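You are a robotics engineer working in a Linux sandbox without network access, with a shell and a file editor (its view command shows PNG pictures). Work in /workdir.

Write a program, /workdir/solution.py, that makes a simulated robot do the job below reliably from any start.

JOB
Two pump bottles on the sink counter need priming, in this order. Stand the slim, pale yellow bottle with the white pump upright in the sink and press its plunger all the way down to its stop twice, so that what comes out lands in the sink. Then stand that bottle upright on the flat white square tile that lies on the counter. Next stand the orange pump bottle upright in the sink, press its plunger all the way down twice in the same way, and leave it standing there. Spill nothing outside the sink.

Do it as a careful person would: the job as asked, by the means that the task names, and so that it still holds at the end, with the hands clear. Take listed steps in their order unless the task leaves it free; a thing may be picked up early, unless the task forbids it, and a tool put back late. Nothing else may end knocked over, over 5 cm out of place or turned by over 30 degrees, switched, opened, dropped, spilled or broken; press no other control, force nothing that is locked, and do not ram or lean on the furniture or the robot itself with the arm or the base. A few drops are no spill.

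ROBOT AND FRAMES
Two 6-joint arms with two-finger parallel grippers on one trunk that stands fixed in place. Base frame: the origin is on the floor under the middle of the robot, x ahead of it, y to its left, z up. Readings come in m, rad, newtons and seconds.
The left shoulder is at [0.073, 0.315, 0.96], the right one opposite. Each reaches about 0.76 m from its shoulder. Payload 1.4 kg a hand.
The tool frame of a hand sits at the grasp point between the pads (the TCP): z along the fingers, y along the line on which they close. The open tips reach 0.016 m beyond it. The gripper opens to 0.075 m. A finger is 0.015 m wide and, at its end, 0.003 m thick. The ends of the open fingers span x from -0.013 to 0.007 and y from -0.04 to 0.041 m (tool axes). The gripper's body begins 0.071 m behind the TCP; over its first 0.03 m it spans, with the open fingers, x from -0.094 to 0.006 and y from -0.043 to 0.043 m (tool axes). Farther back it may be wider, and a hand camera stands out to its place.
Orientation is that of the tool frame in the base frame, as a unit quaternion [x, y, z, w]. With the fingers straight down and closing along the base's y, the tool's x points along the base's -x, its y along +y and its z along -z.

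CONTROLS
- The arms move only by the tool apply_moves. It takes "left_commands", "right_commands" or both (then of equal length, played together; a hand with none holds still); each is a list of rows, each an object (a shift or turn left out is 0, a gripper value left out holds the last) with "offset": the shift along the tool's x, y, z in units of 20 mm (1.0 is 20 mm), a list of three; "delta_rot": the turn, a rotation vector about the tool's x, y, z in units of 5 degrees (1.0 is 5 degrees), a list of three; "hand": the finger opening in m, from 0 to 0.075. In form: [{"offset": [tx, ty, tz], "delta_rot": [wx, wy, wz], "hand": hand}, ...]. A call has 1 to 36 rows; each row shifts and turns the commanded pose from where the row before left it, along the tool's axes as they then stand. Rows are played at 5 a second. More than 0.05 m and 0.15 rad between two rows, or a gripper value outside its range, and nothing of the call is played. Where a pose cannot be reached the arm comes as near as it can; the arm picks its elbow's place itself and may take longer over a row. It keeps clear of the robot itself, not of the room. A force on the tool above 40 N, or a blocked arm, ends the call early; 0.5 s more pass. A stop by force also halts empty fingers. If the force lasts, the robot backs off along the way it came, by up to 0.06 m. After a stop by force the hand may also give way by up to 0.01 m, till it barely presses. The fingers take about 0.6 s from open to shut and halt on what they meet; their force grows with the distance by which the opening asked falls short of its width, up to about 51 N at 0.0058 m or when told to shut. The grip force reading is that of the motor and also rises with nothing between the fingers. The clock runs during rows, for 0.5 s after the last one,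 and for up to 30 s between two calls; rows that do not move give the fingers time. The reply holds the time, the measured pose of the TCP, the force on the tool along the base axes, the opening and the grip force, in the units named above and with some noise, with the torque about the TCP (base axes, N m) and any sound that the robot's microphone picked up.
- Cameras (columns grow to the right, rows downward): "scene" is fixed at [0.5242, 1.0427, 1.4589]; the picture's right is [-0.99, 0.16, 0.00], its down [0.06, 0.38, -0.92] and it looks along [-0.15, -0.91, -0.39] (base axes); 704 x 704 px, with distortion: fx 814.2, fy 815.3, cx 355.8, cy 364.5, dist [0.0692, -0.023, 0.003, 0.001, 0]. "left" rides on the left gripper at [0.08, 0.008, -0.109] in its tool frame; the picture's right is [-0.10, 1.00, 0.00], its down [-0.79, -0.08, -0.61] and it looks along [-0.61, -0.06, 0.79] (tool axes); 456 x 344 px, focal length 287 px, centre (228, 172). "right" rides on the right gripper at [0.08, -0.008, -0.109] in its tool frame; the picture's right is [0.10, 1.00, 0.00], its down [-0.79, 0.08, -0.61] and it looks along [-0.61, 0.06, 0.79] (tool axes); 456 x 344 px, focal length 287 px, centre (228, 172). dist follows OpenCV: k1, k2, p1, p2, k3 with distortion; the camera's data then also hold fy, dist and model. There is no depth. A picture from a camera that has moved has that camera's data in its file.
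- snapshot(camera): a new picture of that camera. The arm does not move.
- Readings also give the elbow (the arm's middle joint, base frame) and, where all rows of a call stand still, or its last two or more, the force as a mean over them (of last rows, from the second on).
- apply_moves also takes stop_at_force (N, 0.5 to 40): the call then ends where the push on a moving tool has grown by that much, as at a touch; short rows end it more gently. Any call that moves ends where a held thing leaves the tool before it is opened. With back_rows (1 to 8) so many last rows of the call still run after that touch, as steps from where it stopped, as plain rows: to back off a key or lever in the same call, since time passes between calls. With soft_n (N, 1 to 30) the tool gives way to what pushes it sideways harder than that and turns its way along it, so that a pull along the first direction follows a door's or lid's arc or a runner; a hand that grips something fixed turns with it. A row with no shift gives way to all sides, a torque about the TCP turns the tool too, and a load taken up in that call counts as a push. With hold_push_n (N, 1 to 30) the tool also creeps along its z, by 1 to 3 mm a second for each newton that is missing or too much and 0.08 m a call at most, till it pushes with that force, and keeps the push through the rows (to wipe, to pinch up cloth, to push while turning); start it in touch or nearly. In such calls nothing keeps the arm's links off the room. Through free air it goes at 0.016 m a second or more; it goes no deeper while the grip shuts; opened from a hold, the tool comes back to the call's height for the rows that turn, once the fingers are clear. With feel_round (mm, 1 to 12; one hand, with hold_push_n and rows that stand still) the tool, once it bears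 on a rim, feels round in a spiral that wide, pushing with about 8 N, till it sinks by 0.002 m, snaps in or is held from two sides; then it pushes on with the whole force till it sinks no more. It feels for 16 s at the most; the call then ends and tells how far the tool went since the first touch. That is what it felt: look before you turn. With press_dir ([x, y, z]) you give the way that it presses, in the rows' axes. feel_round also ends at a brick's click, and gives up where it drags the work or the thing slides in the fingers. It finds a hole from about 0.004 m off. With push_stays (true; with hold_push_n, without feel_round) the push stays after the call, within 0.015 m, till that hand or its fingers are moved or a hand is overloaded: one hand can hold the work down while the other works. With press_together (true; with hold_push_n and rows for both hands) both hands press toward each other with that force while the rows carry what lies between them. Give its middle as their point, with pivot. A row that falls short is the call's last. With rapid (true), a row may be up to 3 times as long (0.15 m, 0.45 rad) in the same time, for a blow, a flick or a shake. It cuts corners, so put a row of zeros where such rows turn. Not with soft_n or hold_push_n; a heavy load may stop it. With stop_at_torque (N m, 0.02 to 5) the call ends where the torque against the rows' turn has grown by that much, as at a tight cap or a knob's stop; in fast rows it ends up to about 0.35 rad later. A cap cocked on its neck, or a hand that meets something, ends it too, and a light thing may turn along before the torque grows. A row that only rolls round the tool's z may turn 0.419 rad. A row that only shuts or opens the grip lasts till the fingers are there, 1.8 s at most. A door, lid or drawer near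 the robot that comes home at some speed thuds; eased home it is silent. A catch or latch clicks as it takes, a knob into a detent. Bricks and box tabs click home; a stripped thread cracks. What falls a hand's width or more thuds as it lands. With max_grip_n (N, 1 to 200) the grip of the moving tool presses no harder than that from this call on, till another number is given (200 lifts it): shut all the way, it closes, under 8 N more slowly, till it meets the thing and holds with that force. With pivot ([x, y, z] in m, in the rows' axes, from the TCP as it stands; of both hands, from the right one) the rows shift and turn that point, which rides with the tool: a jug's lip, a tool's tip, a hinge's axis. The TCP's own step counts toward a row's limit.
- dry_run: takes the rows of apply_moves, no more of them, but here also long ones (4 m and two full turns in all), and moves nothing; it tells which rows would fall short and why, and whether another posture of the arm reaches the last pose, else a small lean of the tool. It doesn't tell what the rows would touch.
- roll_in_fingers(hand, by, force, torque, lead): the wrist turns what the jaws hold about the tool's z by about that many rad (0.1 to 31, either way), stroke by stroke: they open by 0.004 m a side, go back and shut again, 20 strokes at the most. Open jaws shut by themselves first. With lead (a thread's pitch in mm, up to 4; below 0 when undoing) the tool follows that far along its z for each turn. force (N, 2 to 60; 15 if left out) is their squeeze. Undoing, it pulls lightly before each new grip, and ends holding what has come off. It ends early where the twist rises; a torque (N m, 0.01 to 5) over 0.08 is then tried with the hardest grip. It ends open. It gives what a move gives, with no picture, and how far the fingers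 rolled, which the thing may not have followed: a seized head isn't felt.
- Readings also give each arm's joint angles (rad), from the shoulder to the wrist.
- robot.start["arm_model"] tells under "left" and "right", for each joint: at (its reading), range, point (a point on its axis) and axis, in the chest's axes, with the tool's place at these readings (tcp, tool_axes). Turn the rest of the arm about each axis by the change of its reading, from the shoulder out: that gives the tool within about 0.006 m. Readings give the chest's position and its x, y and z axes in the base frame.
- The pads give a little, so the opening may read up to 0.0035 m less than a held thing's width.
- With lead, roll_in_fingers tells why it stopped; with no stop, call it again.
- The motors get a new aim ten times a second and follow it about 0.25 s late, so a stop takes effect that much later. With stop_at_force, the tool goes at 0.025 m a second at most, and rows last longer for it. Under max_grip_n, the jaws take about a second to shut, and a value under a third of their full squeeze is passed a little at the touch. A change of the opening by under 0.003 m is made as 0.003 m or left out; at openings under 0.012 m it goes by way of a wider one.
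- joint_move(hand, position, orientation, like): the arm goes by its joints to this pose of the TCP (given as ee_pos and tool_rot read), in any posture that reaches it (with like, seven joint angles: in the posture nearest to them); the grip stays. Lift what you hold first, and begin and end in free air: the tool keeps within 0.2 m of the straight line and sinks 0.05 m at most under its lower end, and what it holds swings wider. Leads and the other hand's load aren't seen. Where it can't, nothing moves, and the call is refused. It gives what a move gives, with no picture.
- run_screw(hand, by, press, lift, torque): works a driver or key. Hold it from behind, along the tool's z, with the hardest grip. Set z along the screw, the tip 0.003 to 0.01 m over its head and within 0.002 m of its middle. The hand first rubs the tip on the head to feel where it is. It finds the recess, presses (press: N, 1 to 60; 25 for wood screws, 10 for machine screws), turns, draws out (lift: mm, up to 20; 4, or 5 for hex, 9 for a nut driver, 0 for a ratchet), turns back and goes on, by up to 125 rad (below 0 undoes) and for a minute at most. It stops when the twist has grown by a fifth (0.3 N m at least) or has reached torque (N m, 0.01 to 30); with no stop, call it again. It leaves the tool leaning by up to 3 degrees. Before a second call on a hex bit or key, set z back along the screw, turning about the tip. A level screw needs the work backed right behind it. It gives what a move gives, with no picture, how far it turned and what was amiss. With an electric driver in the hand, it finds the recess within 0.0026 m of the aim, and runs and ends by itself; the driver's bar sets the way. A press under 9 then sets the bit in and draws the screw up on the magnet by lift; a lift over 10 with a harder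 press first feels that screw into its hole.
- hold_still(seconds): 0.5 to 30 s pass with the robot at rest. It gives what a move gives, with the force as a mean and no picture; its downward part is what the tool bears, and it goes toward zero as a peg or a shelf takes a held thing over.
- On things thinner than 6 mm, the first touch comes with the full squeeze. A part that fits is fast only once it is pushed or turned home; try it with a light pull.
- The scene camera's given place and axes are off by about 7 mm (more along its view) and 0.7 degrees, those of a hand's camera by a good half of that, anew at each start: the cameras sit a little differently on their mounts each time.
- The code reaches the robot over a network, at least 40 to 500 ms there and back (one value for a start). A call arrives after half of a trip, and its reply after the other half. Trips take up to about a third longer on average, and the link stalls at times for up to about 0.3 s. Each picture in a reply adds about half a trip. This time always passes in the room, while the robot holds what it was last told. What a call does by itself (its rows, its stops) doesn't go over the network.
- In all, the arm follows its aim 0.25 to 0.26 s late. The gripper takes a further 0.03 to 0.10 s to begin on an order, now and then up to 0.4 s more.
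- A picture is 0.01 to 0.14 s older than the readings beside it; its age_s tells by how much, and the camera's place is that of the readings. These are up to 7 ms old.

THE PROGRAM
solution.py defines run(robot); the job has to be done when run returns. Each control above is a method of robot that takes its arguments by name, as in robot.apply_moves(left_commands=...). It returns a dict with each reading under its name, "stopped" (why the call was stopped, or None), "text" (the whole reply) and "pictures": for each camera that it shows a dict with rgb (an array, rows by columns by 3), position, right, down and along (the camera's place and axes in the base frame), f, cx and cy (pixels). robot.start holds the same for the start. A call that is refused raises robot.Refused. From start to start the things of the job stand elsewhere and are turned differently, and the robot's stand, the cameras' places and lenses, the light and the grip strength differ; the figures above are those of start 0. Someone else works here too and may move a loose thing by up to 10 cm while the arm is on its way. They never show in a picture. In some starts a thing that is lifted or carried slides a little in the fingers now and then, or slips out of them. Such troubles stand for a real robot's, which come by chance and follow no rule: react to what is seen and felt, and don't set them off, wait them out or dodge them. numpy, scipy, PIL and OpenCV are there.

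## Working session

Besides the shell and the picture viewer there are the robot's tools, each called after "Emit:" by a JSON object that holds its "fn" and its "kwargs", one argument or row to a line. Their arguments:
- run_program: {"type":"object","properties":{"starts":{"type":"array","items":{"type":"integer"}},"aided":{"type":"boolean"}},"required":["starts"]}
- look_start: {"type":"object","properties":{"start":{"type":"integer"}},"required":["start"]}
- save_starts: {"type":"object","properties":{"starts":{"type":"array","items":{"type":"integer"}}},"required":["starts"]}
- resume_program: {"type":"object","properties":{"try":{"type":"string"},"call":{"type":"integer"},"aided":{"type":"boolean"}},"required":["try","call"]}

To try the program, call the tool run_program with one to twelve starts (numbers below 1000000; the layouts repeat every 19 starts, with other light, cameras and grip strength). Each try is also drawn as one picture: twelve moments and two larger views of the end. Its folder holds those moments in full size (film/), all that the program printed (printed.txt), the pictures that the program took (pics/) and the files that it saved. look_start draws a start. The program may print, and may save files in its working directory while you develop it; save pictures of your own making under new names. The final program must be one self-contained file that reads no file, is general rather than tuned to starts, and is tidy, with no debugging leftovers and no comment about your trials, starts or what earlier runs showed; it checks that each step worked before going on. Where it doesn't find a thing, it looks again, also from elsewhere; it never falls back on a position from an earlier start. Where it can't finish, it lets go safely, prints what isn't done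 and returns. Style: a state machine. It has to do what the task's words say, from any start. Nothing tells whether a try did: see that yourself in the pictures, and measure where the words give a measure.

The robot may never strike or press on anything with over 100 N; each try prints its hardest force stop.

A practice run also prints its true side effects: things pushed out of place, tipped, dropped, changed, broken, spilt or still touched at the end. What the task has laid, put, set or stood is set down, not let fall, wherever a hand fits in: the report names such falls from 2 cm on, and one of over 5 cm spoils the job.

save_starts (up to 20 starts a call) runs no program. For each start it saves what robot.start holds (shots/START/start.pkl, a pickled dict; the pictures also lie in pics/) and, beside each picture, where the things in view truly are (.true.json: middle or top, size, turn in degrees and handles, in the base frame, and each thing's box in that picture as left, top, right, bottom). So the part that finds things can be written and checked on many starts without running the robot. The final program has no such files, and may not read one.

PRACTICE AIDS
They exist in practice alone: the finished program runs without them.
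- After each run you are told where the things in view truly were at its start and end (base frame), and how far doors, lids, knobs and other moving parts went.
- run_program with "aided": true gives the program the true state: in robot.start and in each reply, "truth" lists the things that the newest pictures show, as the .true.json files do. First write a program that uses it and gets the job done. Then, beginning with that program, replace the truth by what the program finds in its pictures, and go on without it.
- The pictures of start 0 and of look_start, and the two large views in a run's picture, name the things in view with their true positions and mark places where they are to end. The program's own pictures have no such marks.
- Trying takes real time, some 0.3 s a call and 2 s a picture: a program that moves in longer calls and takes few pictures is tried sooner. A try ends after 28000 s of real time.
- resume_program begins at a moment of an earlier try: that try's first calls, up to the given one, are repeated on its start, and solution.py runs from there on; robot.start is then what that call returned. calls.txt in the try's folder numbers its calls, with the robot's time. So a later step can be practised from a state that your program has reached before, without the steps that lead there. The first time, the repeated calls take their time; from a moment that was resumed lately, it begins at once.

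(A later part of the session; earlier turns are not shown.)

View /workdir/v/scenes0.png

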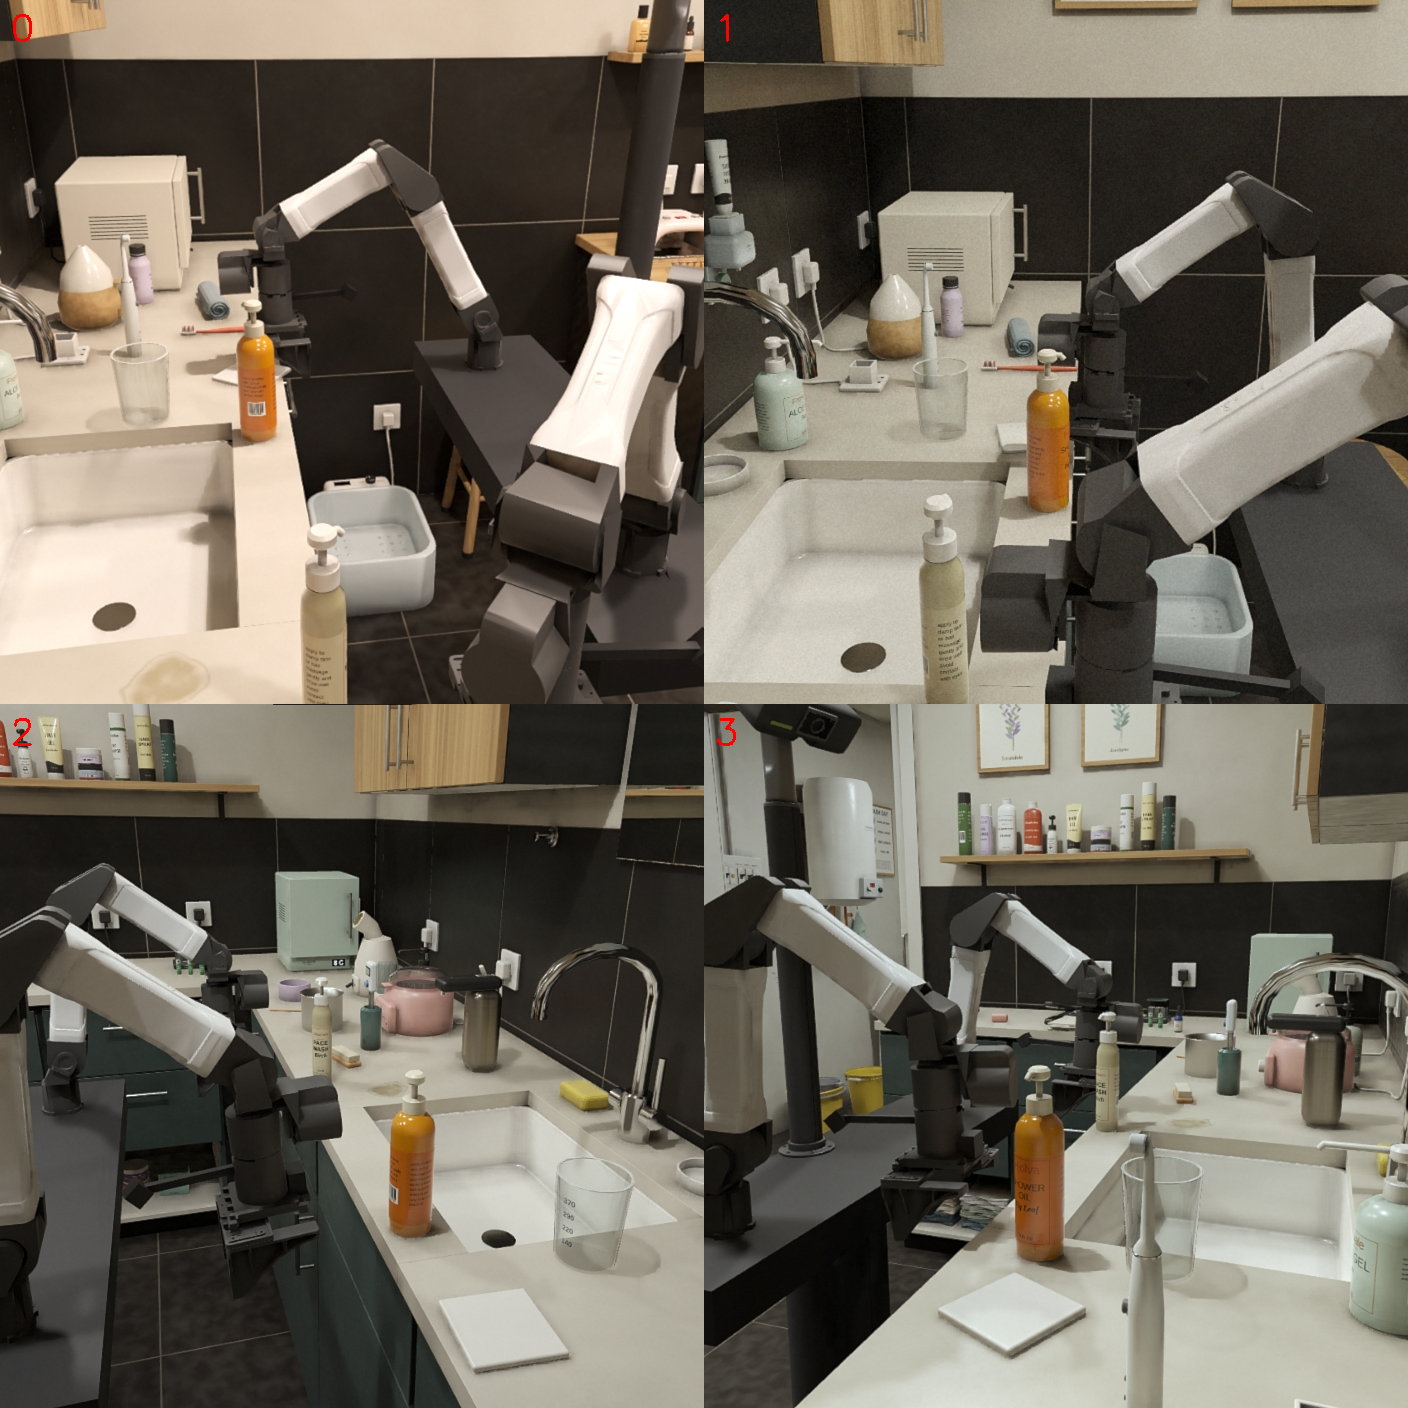

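View /workdir/v/scenes1.png

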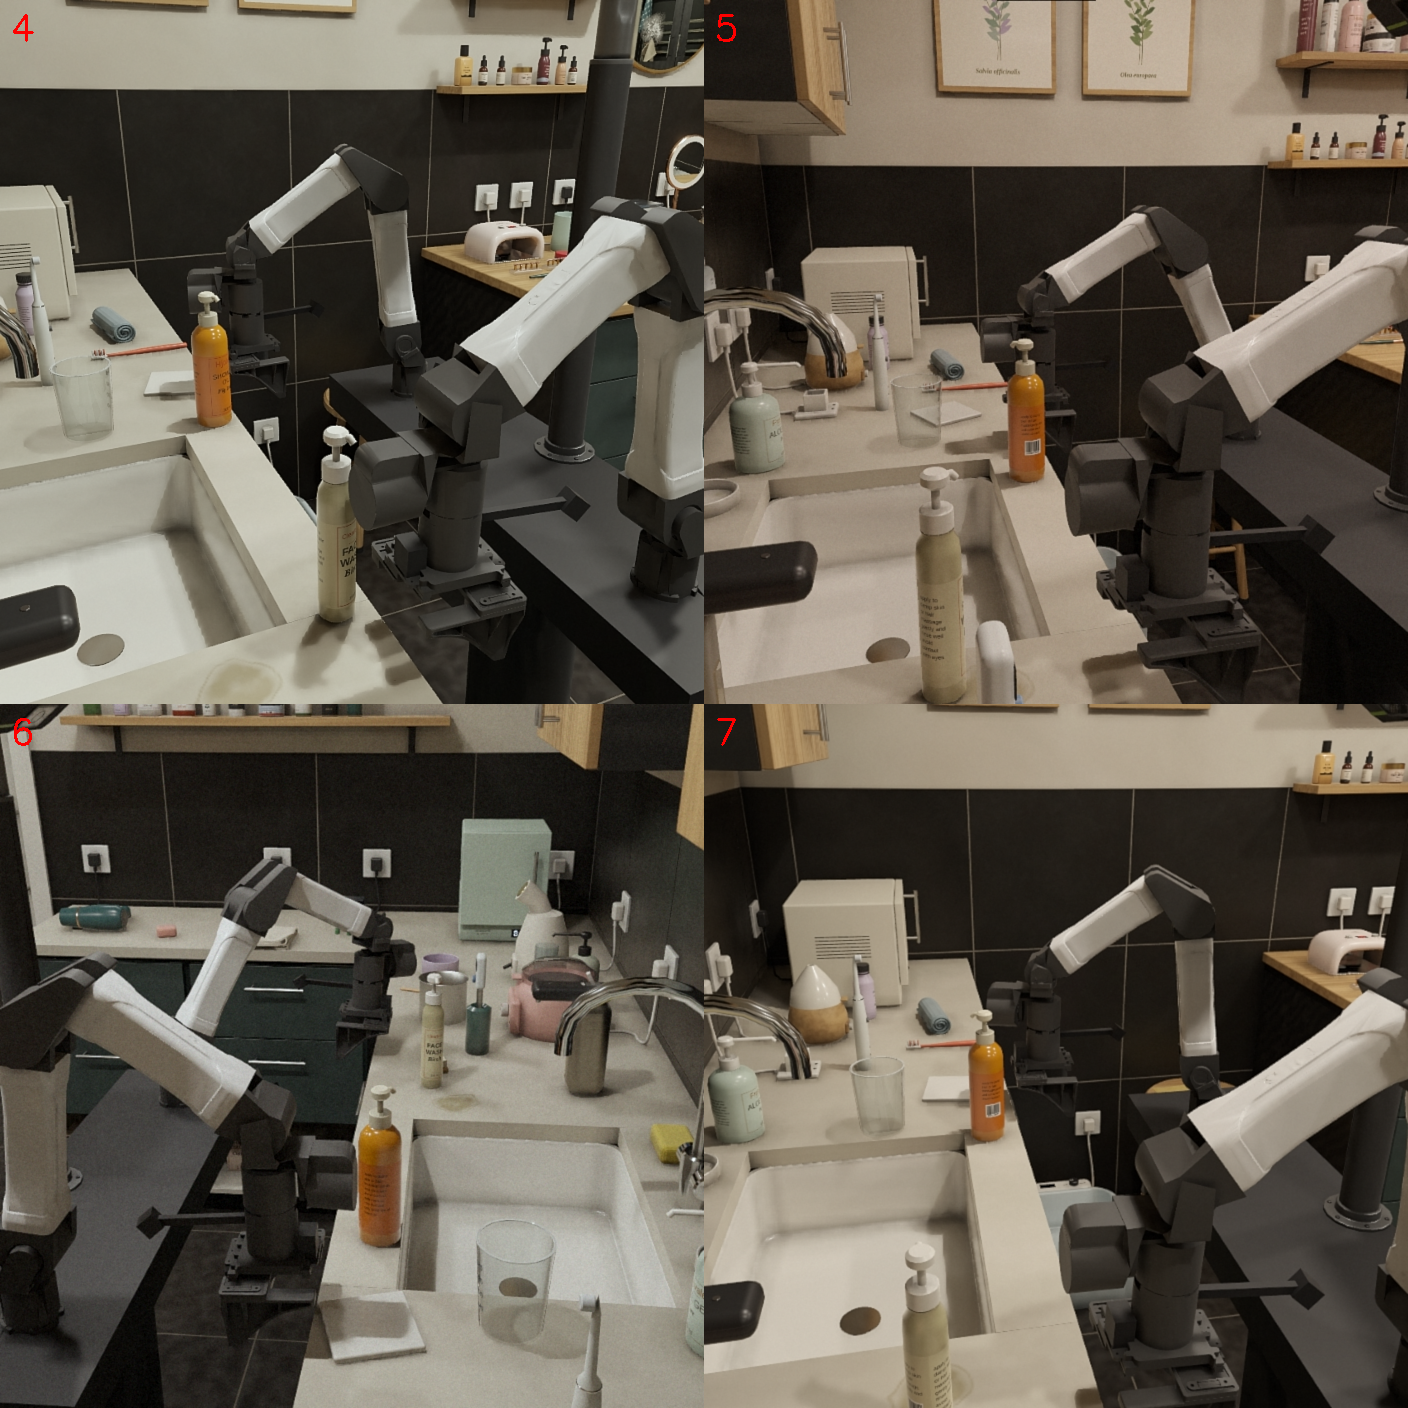

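View /workdir/v/scenes2.png

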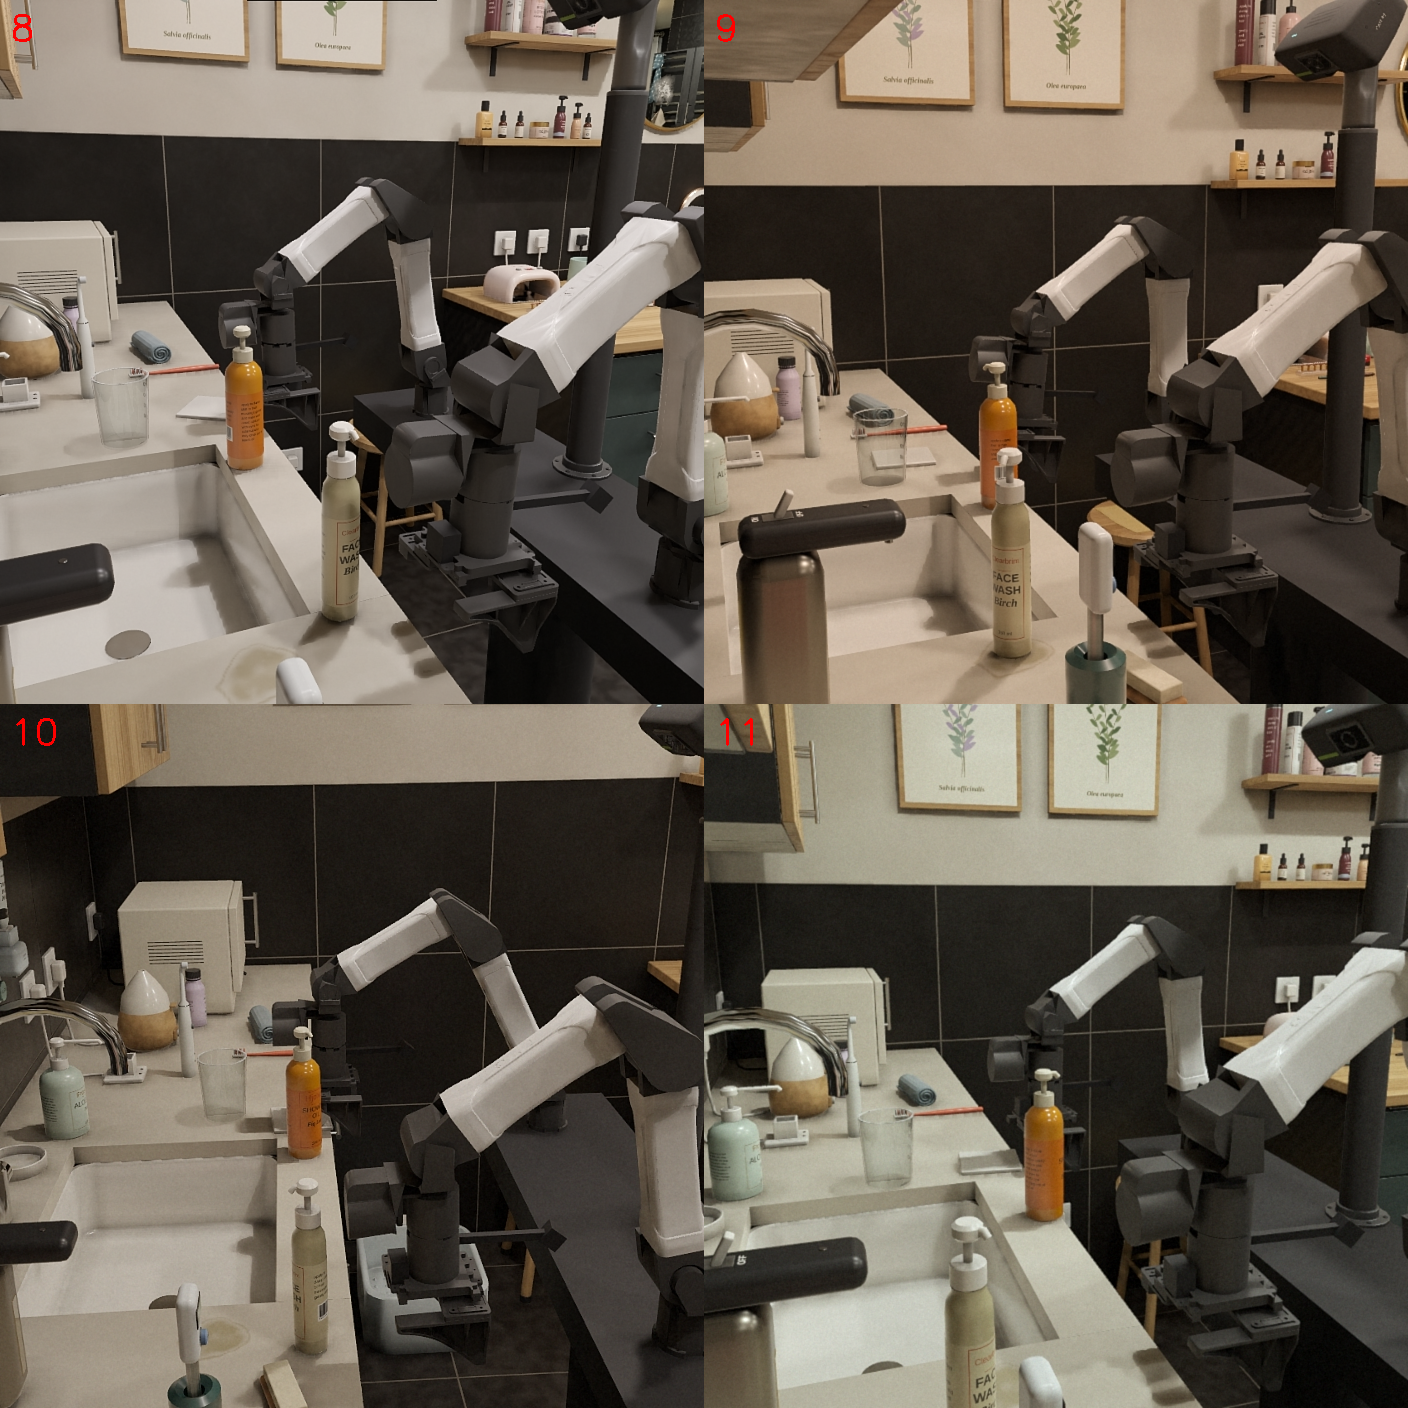

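View /workdir/v/scenes3.png

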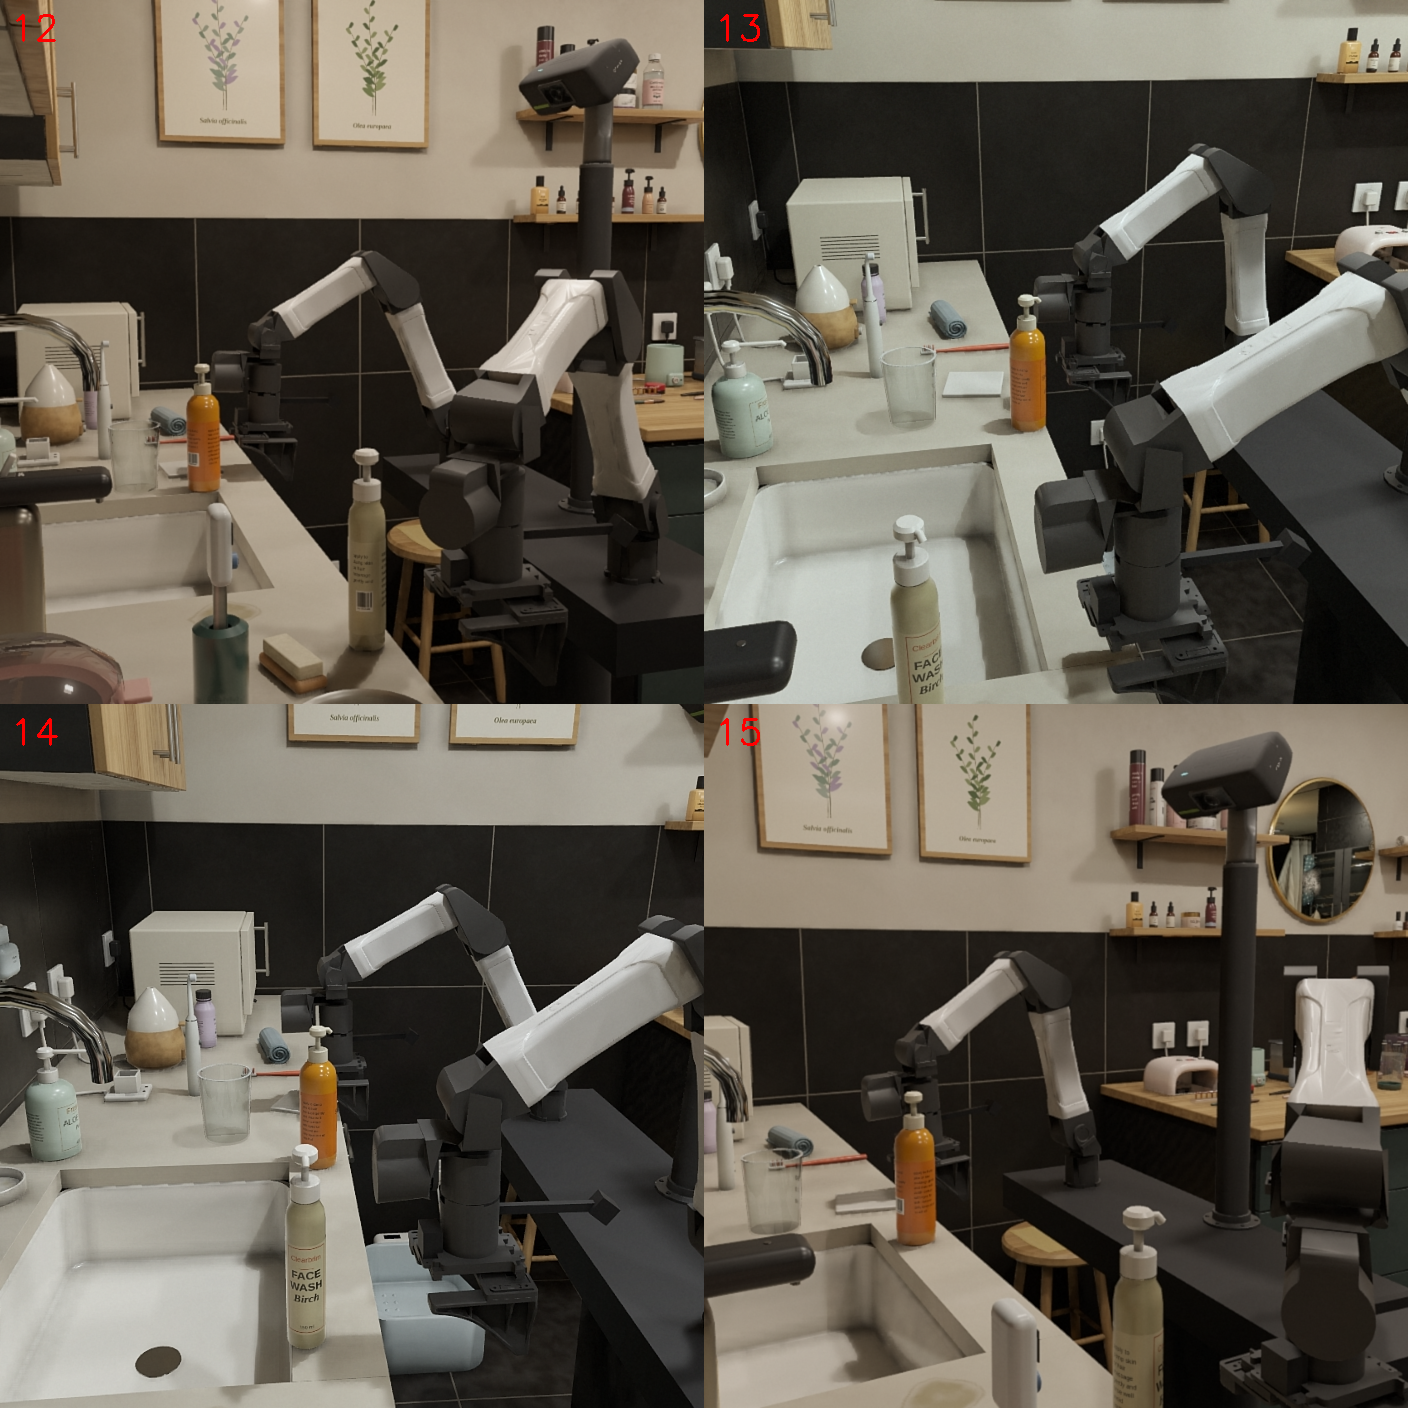

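View /workdir/v/scenes4.png

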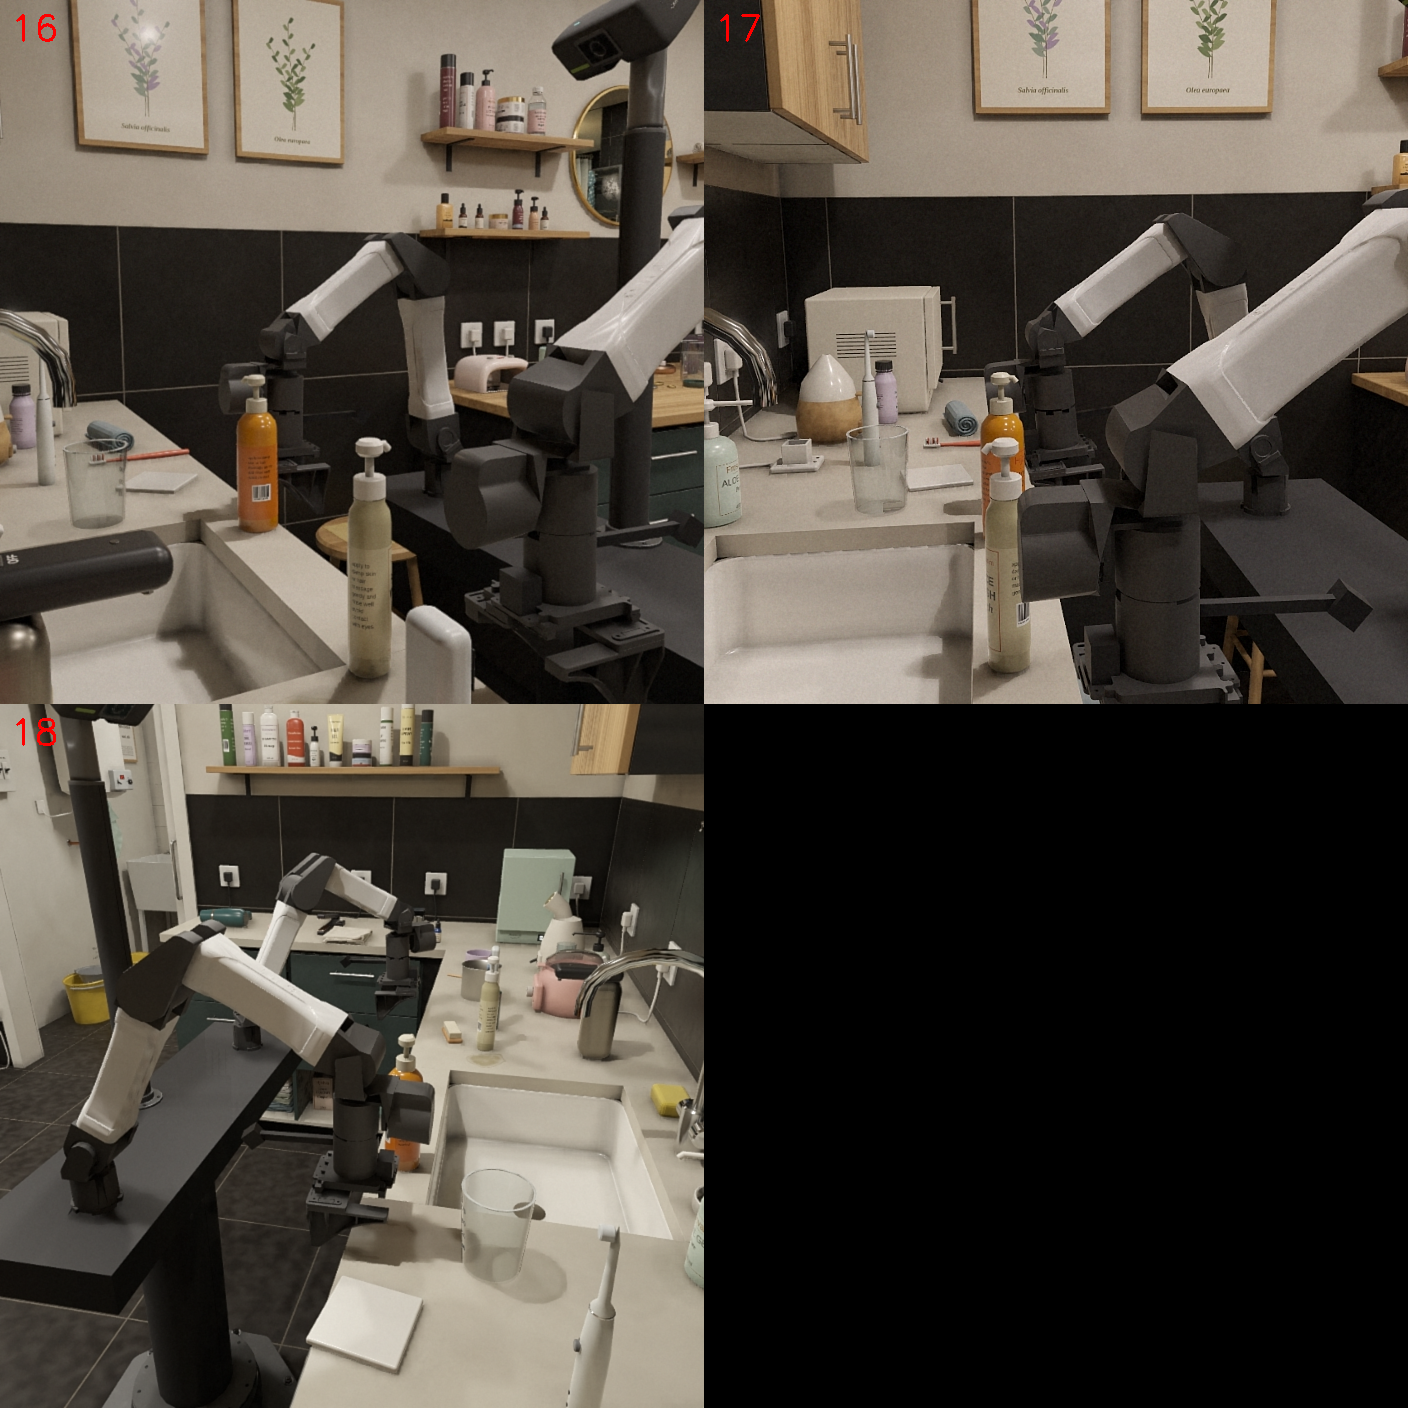

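```bash
cd /workdir; python3 -c "
import json,glob
for s in range(19):
    T={}
    for f in glob.glob(f'shots/{s}/pics/*.true.json'):
        for t in json.load(open(f))['things']: T[t['name']]=t
    print('--',s, end=' ')
    for n in ['care sink','cleanser bottle','shower oil bottle','white swatch tile']:
        t=T.pop(n,None)
        if t: print(n[:6],t.get('centre',t.get('top')),t['size'] if s<3 else '',t['yaw'],end=' | ')
    print()
    print('     ',' '.join(f'{n}{t.get(\"centre\")}' for n,t in T.items() if 'drawer' not in n and 'pump' not in n))
"
```

```text
-- 0 care s [0.695, 0.14, 0.724] [0.38, 0.26] -90.0 | cleans [0.459, 0.51, 0.966] [0.037, 0.037, 0.173] -68.0 | shower [0.49, -0.043, 0.969] [0.052, 0.052, 0.178] 42.0 | white  [0.492, -0.261, 0.884] [0.1, 0.1, 0.008] -127.0 | 
      toothbrush[0.53, -0.48, 0.889] measuring beaker[0.66, -0.126, 0.935] white electric toothbrush[0.7, -0.39, 0.994] rolled face cloth[0.558, -0.63, 0.899] wax pot[0.57, 0.87, 0.925] toothbrush charger[0.82, -0.39, 0.902]
-- 1 care s [0.645, -0.06, 0.724] [0.38, 0.26] -90.0 | cleans [0.491, 0.2, 0.966] [0.037, 0.037, 0.173] -15.0 | shower [0.42, -0.17, 0.969] [0.052, 0.052, 0.178] -89.0 | white  [0.456, -0.373, 0.884] [0.1, 0.1, 0.008] 102.0 | 
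      measuring beaker[0.594, -0.39, 0.935] bath thermometer[0.574, 0.43, 0.98] toothbrush[0.48, -0.68, 0.889]
-- 2 care s [0.745, -0.11, 0.724] [0.38, 0.26] -90.0 | cleans [0.539, 0.266, 0.966] [0.037, 0.037, 0.173] -23.0 | shower [0.529, -0.271, 0.969] [0.052, 0.052, 0.178] 146.0 | white  [0.555, -0.472, 0.884] [0.1, 0.1, 0.008] -2.0 | 
      nail brush[0.61, 0.36, 0.893] thermometer stand[0.69, 0.44, 0.925] measuring beaker[0.71, -0.38, 0.935] bath thermometer key[0.678, 0.44, 1.027] bath thermometer[0.69, 0.44, 0.98] wax pot[0.62, 0.62, 0.925]
-- 3 cleans [0.422, 0.201, 0.966]  -40.0 | shower [0.477, -0.285, 0.969]  -17.0 | white  [0.497, -0.415, 0.884]  -115.0 | 
      nail brush[0.51, 0.462, 0.893] measuring beaker[0.61, -0.278, 0.935] thermometer stand[0.59, 0.542, 0.925] bath thermometer[0.59, 0.542, 0.98] toothbrush[0.48, -0.63, 0.889]
-- 4 care s [0.645, -0.01, 0.724]  -90.0 | cleans [0.428, 0.225, 0.966]  -141.0 | shower [0.427, -0.269, 0.969]  -139.0 | white  [0.45, -0.443, 0.884]  162.0 | 
      toothbrush[0.48, -0.63, 0.889] measuring beaker[0.61, -0.306, 0.935] bath thermometer[0.59, 0.514, 0.98] white electric toothbrush[0.65, -0.54, 0.994]
-- 5 care s [0.695, -0.01, 0.724]  -90.0 | cleans [0.636, 0.273, 0.966]  -72.0 | shower [0.484, -0.157, 0.969]  60.0 | white  [0.583, -0.47, 0.884]  26.0 | 
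      nail brush[0.536, 0.4, 0.893] measuring beaker[0.636, -0.34, 0.935] thermometer stand[0.616, 0.48, 0.925] bath thermometer key[0.604, 0.48, 1.027] bath thermometer[0.616, 0.48, 0.98] toothbrush[0.53, -0.63, 0.889] white electric toothbrush[0.7, -0.54, 0.994] sensor soap dispenser[0.786, 0.36, 0.977]
-- 6 care s [0.645, -0.01, 0.724]  -90.0 | cleans [0.506, 0.357, 0.966]  18.0 | shower [0.452, -0.132, 0.969]  128.0 | white  [0.456, -0.313, 0.884]  -163.0 | 
      nail brush[0.51, 0.448, 0.893] thermometer stand[0.59, 0.528, 0.925] wax pot[0.52, 0.72, 0.925] bath thermometer key[0.578, 0.528, 1.027] bath thermometer[0.59, 0.528, 0.98] measuring beaker[0.61, -0.292, 0.935] wax warmer heat dial[0.648, 0.676, 0.916] mask spatula[0.489, 0.88, 0.882]
-- 7 care s [0.645, -0.06, 0.724]  -90.0 | cleans [0.55, 0.295, 0.966]  4.0 | shower [0.443, -0.277, 0.969]  67.0 | white  [0.489, -0.459, 0.884]  -8.0 | 
      measuring beaker[0.61, -0.33, 0.935] thermometer stand[0.59, 0.49, 0.925] toothbrush[0.48, -0.68, 0.889] white electric toothbrush[0.65, -0.59, 0.994]
-- 8 care s [0.645, -0.01, 0.724]  -90.0 | cleans [0.451, 0.228, 0.966]  -152.0 | shower [0.453, -0.152, 0.969]  -34.0 | white  [0.452, -0.391, 0.884]  -32.0 | 
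      nail brush[0.51, 0.439, 0.893] measuring beaker[0.61, -0.301, 0.935] thermometer stand[0.59, 0.519, 0.925] toothbrush[0.48, -0.63, 0.889] bath thermometer[0.59, 0.519, 0.98] white electric toothbrush[0.65, -0.54, 0.994]
-- 9 cleans [0.549, 0.276, 0.966]  141.0 | shower [0.428, -0.161, 0.969]  46.0 | white  [0.51, -0.453, 0.884]  -95.0 | 
      nail brush[0.465, 0.4, 0.893] measuring beaker[0.565, -0.34, 0.935] thermometer stand[0.545, 0.48, 0.925] bath thermometer key[0.533, 0.48, 1.027] bath thermometer[0.545, 0.48, 0.98] toothbrush[0.48, -0.63, 0.889] white electric toothbrush[0.65, -0.54, 0.994]
-- 10 care s [0.695, -0.01, 0.724]  -90.0 | cleans [0.49, 0.306, 0.966]  99.0 | shower [0.485, -0.181, 0.969]  -135.0 | white  [0.489, -0.307, 0.884]  94.0 | 
      measuring beaker[0.62, -0.34, 0.935] nail brush[0.52, 0.4, 0.893] thermometer stand[0.6, 0.48, 0.925] toothbrush[0.53, -0.63, 0.889] bath thermometer key[0.588, 0.48, 1.027] bath thermometer[0.6, 0.48, 0.98] white electric toothbrush[0.7, -0.54, 0.994]
-- 11 cleans [0.597, 0.368, 0.966]  -134.0 | shower [0.411, -0.081, 0.969]  -97.0 | white  [0.442, -0.312, 0.884]  -97.0 | 
      nail brush[0.51, 0.466, 0.893] measuring beaker[0.61, -0.274, 0.935] toothbrush[0.48, -0.63, 0.889] bath thermometer[0.59, 0.546, 0.98] white electric toothbrush[0.65, -0.54, 0.994]
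-- 12 cleans [0.471, 0.457, 0.966]  23.0 | shower [0.55, -0.212, 0.969]  -3.0 | white  [0.557, -0.348, 0.884]  -174.0 | 
      nail brush[0.56, 0.501, 0.893] measuring beaker[0.66, -0.239, 0.935] toothbrush[0.53, -0.58, 0.889] thermometer stand[0.64, 0.581, 0.925] bath thermometer key[0.628, 0.581, 1.027] wax pot[0.57, 0.77, 0.925] bath thermometer[0.64, 0.581, 0.98] white electric toothbrush[0.7, -0.49, 0.994]
-- 13 care s [0.695, 0.04, 0.724]  -90.0 | cleans [0.646, 0.312, 0.966]  -145.0 | shower [0.466, -0.238, 0.969]  -84.0 | white  [0.535, -0.408, 0.884]  -10.0 | 
      nail brush[0.542, 0.45, 0.893] measuring beaker[0.642, -0.29, 0.935] toothbrush[0.53, -0.58, 0.889] sensor soap dispenser[0.786, 0.41, 0.977] white electric toothbrush[0.7, -0.49, 0.994]
-- 14 care s [0.695, 0.14, 0.724]  -90.0 | cleans [0.515, 0.312, 0.966]  -180.0 | shower [0.486, -0.083, 0.969]  -67.0 | white  [0.497, -0.322, 0.884]  67.0 | 
      toothbrush[0.53, -0.48, 0.889] measuring beaker[0.628, -0.19, 0.935] white electric toothbrush[0.7, -0.39, 0.994] rolled face cloth[0.558, -0.63, 0.899] toothbrush charger[0.82, -0.39, 0.902]
-- 15 cleans [0.444, 0.497, 0.966]  -114.0 | shower [0.443, -0.082, 0.969]  -32.0 | white  [0.46, -0.288, 0.884]  168.0 | 
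      measuring beaker[0.61, -0.228, 0.935] bath thermometer key[0.578, 0.592, 1.027] toothbrush[0.48, -0.58, 0.889] bath thermometer[0.59, 0.592, 0.98] white electric toothbrush[0.65, -0.49, 0.994]
-- 16 cleans [0.465, 0.186, 0.966]  -91.0 | shower [0.421, -0.215, 0.969]  40.0 | white  [0.491, -0.496, 0.884]  -128.0 | 
      measuring beaker[0.61, -0.34, 0.935] bath thermometer[0.59, 0.48, 0.98] toothbrush[0.48, -0.68, 0.889]
-- 17 cleans [0.447, 0.132, 0.966]  95.0 | shower [0.442, -0.176, 0.969]  -108.0 | white  [0.54, -0.437, 0.884]  13.0 | 
      nail brush[0.51, 0.428, 0.893] measuring beaker[0.61, -0.312, 0.935] toothbrush[0.48, -0.63, 0.889] bath thermometer[0.59, 0.508, 0.98] white electric toothbrush[0.65, -0.54, 0.994]
-- 18 care s [0.695, -0.01, 0.724]  -90.0 | cleans [0.596, 0.349, 0.966]  163.0 | shower [0.483, -0.143, 0.969]  163.0 | white  [0.49, -0.462, 0.884]  -9.0 | 
      measuring beaker[0.62, -0.34, 0.935] nail brush[0.52, 0.4, 0.893] thermometer stand[0.6, 0.48, 0.925] bath thermometer[0.6, 0.48, 0.98] wax pot[0.57, 0.72, 0.925] white electric toothbrush key[0.686, -0.54, 0.98] white electric toothbrush[0.7, -0.54, 0.994] wax warmer heat dial[0.698, 0.676, 0.916]
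```

```bash
cd /workdir; mkdir -p dev; cat > dev/reach.py <<'E'
import numpy as np
L1=np.hypot(.1185,.2359);L2=np.hypot(.2424,.07);off=np.arctan2(.2424,-.07)-0.46565-1.62665
def ik(r,z,th):
    # planar
    zt=np.array([np.sin(th),-np.cos(th)]);xt=np.array([-np.cos(th),-np.sin(th)])
    J=np.array([r-0.02,z-0.96])-0.2407*zt-0.0412*xt
    d=np.hypot(*J)
    if d>L1+L2: return None
    e=np.arccos((d*d-L1*L1-L2*L2)/(2*L1*L2))
    q2=np.arctan2(J[0],J[1])-np.arctan2(L2*np.sin(e),L1+L2*np.cos(e))
    q3=e-off;q4=np.pi-th-q2-q3
    if not(-1.53<q2<2.05 and q3<3.05 and abs(q4)<1.53): return None
    return q2,q3,q4
print(ik(.3383,.8853,0.006))
for th in (-20,-10,0,10,20,30,35,40,45,50,60,75,90):
    s=f'{th:4d} '
    for z in (.885,.93,1.0,1.05,1.1,1.15,1.2,1.25):
        ok=[r for r in np.arange(0.0,.8,.002) if ik(r,z,np.radians(th))]
        s+=f' z{z}:'+(f'{ok[0]:.2f}-{ok[-1]:.3f}' if ok else '   none   ')
    print(s)
E
python3 dev/reach.py
python3 -c "
import pickle,numpy as np,cv2
def crop(s,b,k):
    d=pickle.load(open(f'shots/{s}/start.pkl','rb'))
    im=d['pictures']['scene']['rgb'][b[1]:b[3],b[0]:b[2],::-1]
    return cv2.resize(im,None,fx=k,fy=k,interpolation=cv2.INTER_CUBIC)
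cv2.imwrite('v/a.png',np.hstack([crop(16,(220,360,704,704),2.5),crop(3,(110,270,400,614),2.5)]))
"
```

```text
(np.float64(0.4546304472457322), np.float64(1.641518641443213), np.float64(1.039443564900848))
 -20  z0.885:0.00-0.346 z0.93:0.00-0.294 z1.0:   none    z1.05:   none    z1.1:   none    z1.15:   none    z1.2:   none    z1.25:   none   
 -10  z0.885:0.00-0.408 z0.93:0.01-0.368 z1.0:0.18-0.204 z1.05:   none    z1.1:   none    z1.15:   none    z1.2:   none    z1.25:   none   
   0  z0.885:0.00-0.462 z0.93:0.02-0.434 z1.0:0.10-0.354 z1.05:   none    z1.1:   none    z1.15:   none    z1.2:   none    z1.25:   none   
  10  z0.885:0.00-0.508 z0.93:0.02-0.490 z1.0:0.08-0.436 z1.05:0.15-0.360 z1.1:   none    z1.15:   none    z1.2:   none    z1.25:   none   
  20  z0.885:0.02-0.552 z0.93:0.03-0.534 z1.0:0.06-0.496 z1.05:0.11-0.452 z1.1:0.19-0.366 z1.15:   none    z1.2:   none    z1.25:   none   
  30  z0.885:0.05-0.596 z0.93:0.03-0.580 z1.0:0.05-0.544 z1.05:0.08-0.510 z1.1:0.12-0.462 z1.15:0.22-0.372 z1.2:   none    z1.25:   none   
  35  z0.885:0.07-0.618 z0.93:0.04-0.604 z1.0:0.05-0.568 z1.05:0.07-0.536 z1.1:0.10-0.492 z1.15:0.17-0.430 z1.2:   none    z1.25:   none   
  40  z0.885:0.10-0.640 z0.93:0.07-0.626 z1.0:0.04-0.594 z1.05:0.06-0.562 z1.1:0.09-0.520 z1.15:0.13-0.468 z1.2:0.23-0.372 z1.25:   none   
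  45  z0.885:0.12-0.662 z0.93:0.09-0.648 z1.0:0.04-0.618 z1.05:0.05-0.588 z1.1:0.07-0.550 z1.15:0.11-0.500 z1.2:0.17-0.430 z1.25:   none   
  50  z0.885:0.15-0.682 z0.93:0.12-0.668 z1.0:0.05-0.640 z1.05:0.04-0.614 z1.1:0.06-0.578 z1.15:0.09-0.530 z1.2:0.13-0.468 z1.25:0.23-0.368
  60  z0.885:0.24-0.716 z0.93:0.17-0.708 z1.0:0.12-0.684 z1.05:0.04-0.660 z1.1:0.03-0.630 z1.15:0.05-0.590 z1.2:0.08-0.538 z1.25:0.13-0.466
  75  z0.885:0.32-0.756 z0.93:0.29-0.752 z1.0:0.19-0.738 z1.05:0.15-0.720 z1.1:0.08-0.696 z1.15:0.00-0.666 z1.2:0.01-0.628 z1.25:0.03-0.576
  90  z0.885:0.49-0.774 z0.93:0.41-0.776 z1.0:0.29-0.770 z1.05:0.22-0.760 z1.1:0.18-0.744 z1.15:0.12-0.722 z1.2:0.00-0.692 z1.25:0.00-0.656/workdir/dev/reach.py:9: RuntimeWarning: invalid value encountered in arccos
  e=np.arccos((d*d-L1*L1-L2*L2)/(2*L1*L2))
```

View /workdir/v/a.png

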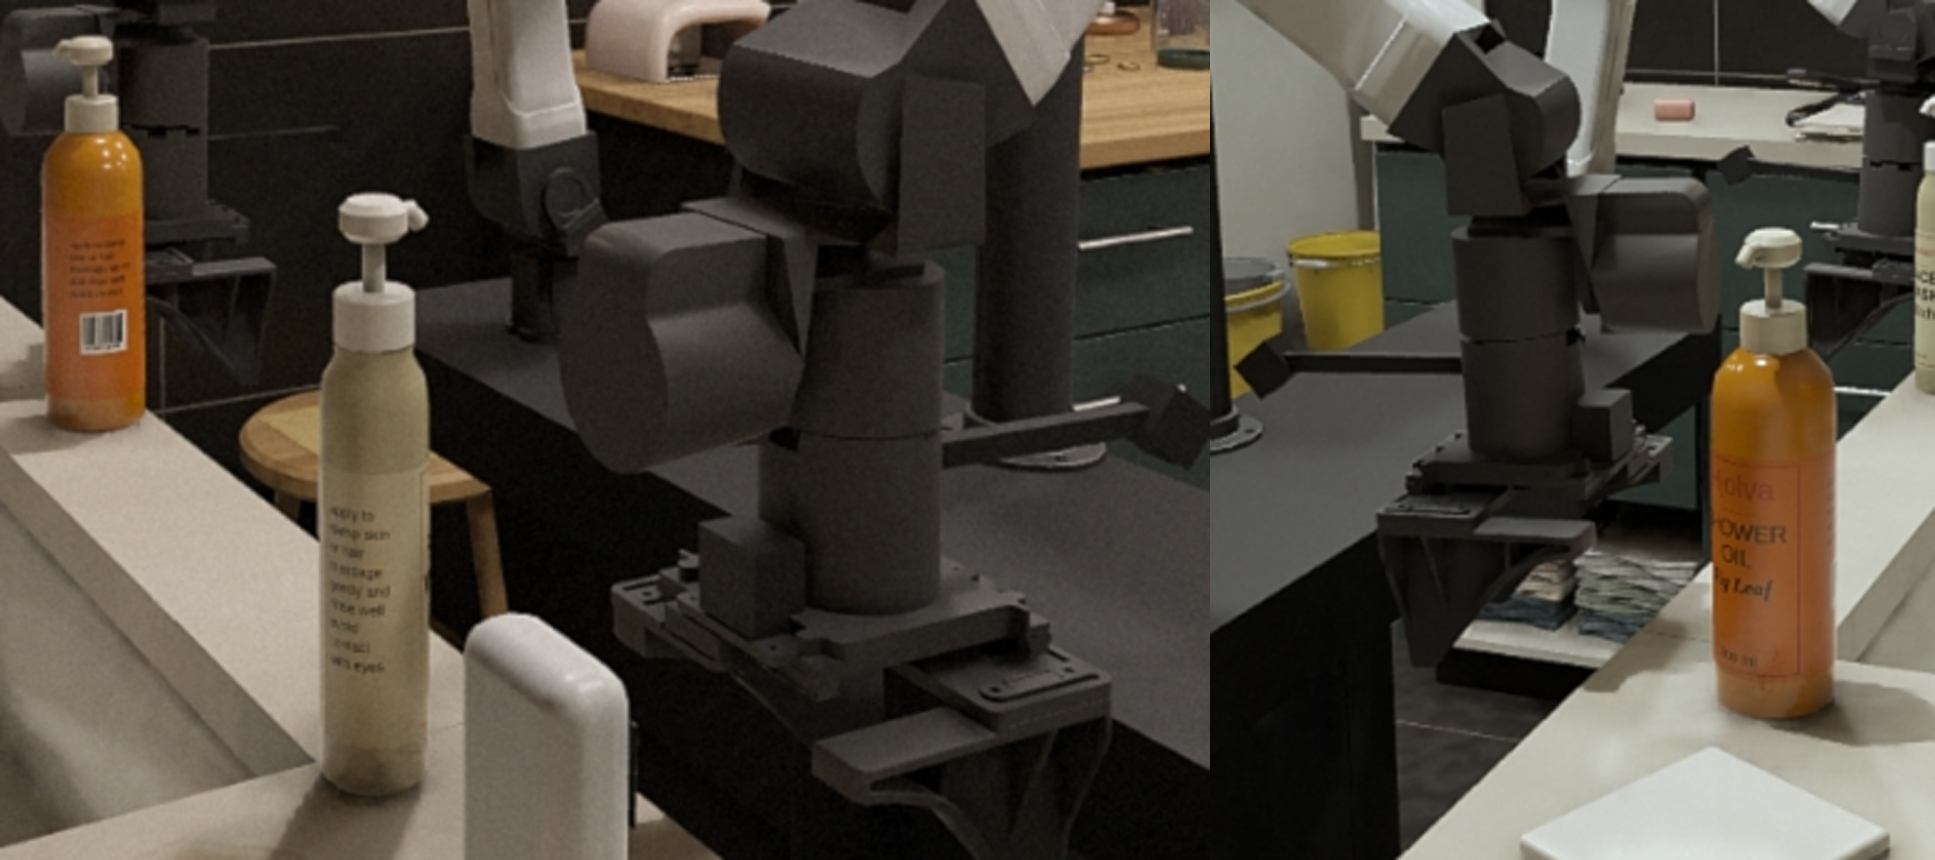

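```bash
cd /workdir; cat > dev/lib0.py <<'E'
import numpy as np, pickle
from scipy.spatial.transform import Rotation as Rot
LOG=[]
def frame(az,th):
    h=np.array([np.cos(az),np.sin(az),0.]);up=np.array([0,0,1.])
    z=np.sin(th)*h-np.cos(th)*up;x=-np.cos(th)*h-np.sin(th)*up
    return np.column_stack([x,np.cross(z,x),z])
class Arm:
    def __init__(s,robot,side):
        s.robot=robot;s.side=side;s.r=robot.start
        s.base=np.array([.06,.3 if side=='left' else -.3,0])
        s.cp,s.cR=s.p.copy(),s.R.copy()
    @property
    def p(s): return np.array(s.r[s.side+'_ee_pos'])
    @property
    def R(s): return Rot.from_quat(s.r[s.side+'_tool_rot']).as_matrix()
    @property
    def F(s): return np.array(s.r[s.side+'_wrist_force'])
    def az(s,p): return np.arctan2(p[1]-s.base[1],p[0]-s.base[0])
    def go(s,p,R,hand=None,step=.03,rest=0,meas=False,tag='',**kw):
        p=np.array(p,float)
        p0,R0=(s.p,s.R) if meas else (s.cp,s.cR)
        w=Rot.from_matrix(R0.T@R).as_rotvec()
        n=int(max(1,np.ceil(np.linalg.norm(p-p0)/step),np.ceil(np.linalg.norm(w)/.1)))
        rows=[];Rk=R0
        for k in range(n):
            row={'offset':(Rk.T@(p-p0)/n/.02).tolist(),'delta_rot':(np.degrees(w)/n/5).tolist()}
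            if hand is not None: row['hand']=hand
            rows.append(row);Rk=Rk@Rot.from_rotvec(w/n).as_matrix()
        rows+=[{'offset':[0,0,0]}]*rest
        s.r=s.robot.apply_moves(**{s.side+'_commands':rows},**kw)
        s.cp,s.cR=p,R
        LOG.append(dict(kind='move',side=s.side,p=p,R=R,r=s.r,tag=tag))
        print(s.side,tag,'t',s.r['t'],'cmd',p.round(4),'err mm',((s.p-p)*1000).round(1),'rot',np.degrees(Rot.from_matrix(R.T@s.R).as_rotvec()).round(2),'F',s.F,'w',s.r[s.side+'_gripper_width'],s.r[s.side+'_grip_force'],s.r['stopped'],list(s.r['pictures']))
        return s.r
def snap(robot,cam,tag=''):
    r=robot.snapshot(camera=cam);LOG.append(dict(kind='snap',cam=cam,r=r,tag=tag));return r
def save(): pickle.dump(LOG,open('log.pkl','wb'))
def truth(r): return {t['name']:t for t in (r['truth']['things'] if isinstance(r['truth'],dict) else r['truth'])}
D=np.radians
E
cat dev/lib0.py - > solution.py <<'E'
def run(robot):
  try:
    LOG.append(dict(kind='start',r=robot.start,tag='start'))
    print([m for m in dir(robot) if not m.startswith('_')])
    T=truth(robot.start)
    L,Rr=Arm(robot,'left'),Arm(robot,'right')
    for a in (L,Rr):
        az=a.az(a.p);h=np.array([np.cos(az),np.sin(az),0])
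        a.go(a.base+.2*h+[0,0,.93],frame(az,0),tag='back')
        print(a.r['text']);print(list(a.r))
        a.go(a.cp,a.cR,tag='zero')
        a.go(a.cp,a.cR,tag='zero')
        a.go(a.base+.22*h+[0,0,1.06],frame(az,D(20)),tag='up')
        a.go(a.cp,a.cR,tag='zero',rest=3)
        print(a.r['text'])
    for a,sg in ((L,1),(Rr,-1)):
        for az,r,z,th in ((20,.25,1.12,30),(0,.25,1.12,30),(-20,.25,1.12,30),(-35,.25,1.12,30),(-30,.33,1.14,30),(0,.33,1.14,30),(0,.3,1.19,40),(0,.25,1.09,20),(0,.2,1.05,45)):
            az=D(az*sg);h=np.array([np.cos(az),np.sin(az),0])
            a.go(a.base+r*h+[0,0,z],frame(az,D(th)),tag='look',rest=2)
            r=snap(robot,a.side)
        print(r['text'])
        snap(robot,'scene')
  finally: save()
E
```

```text
(no output)
```

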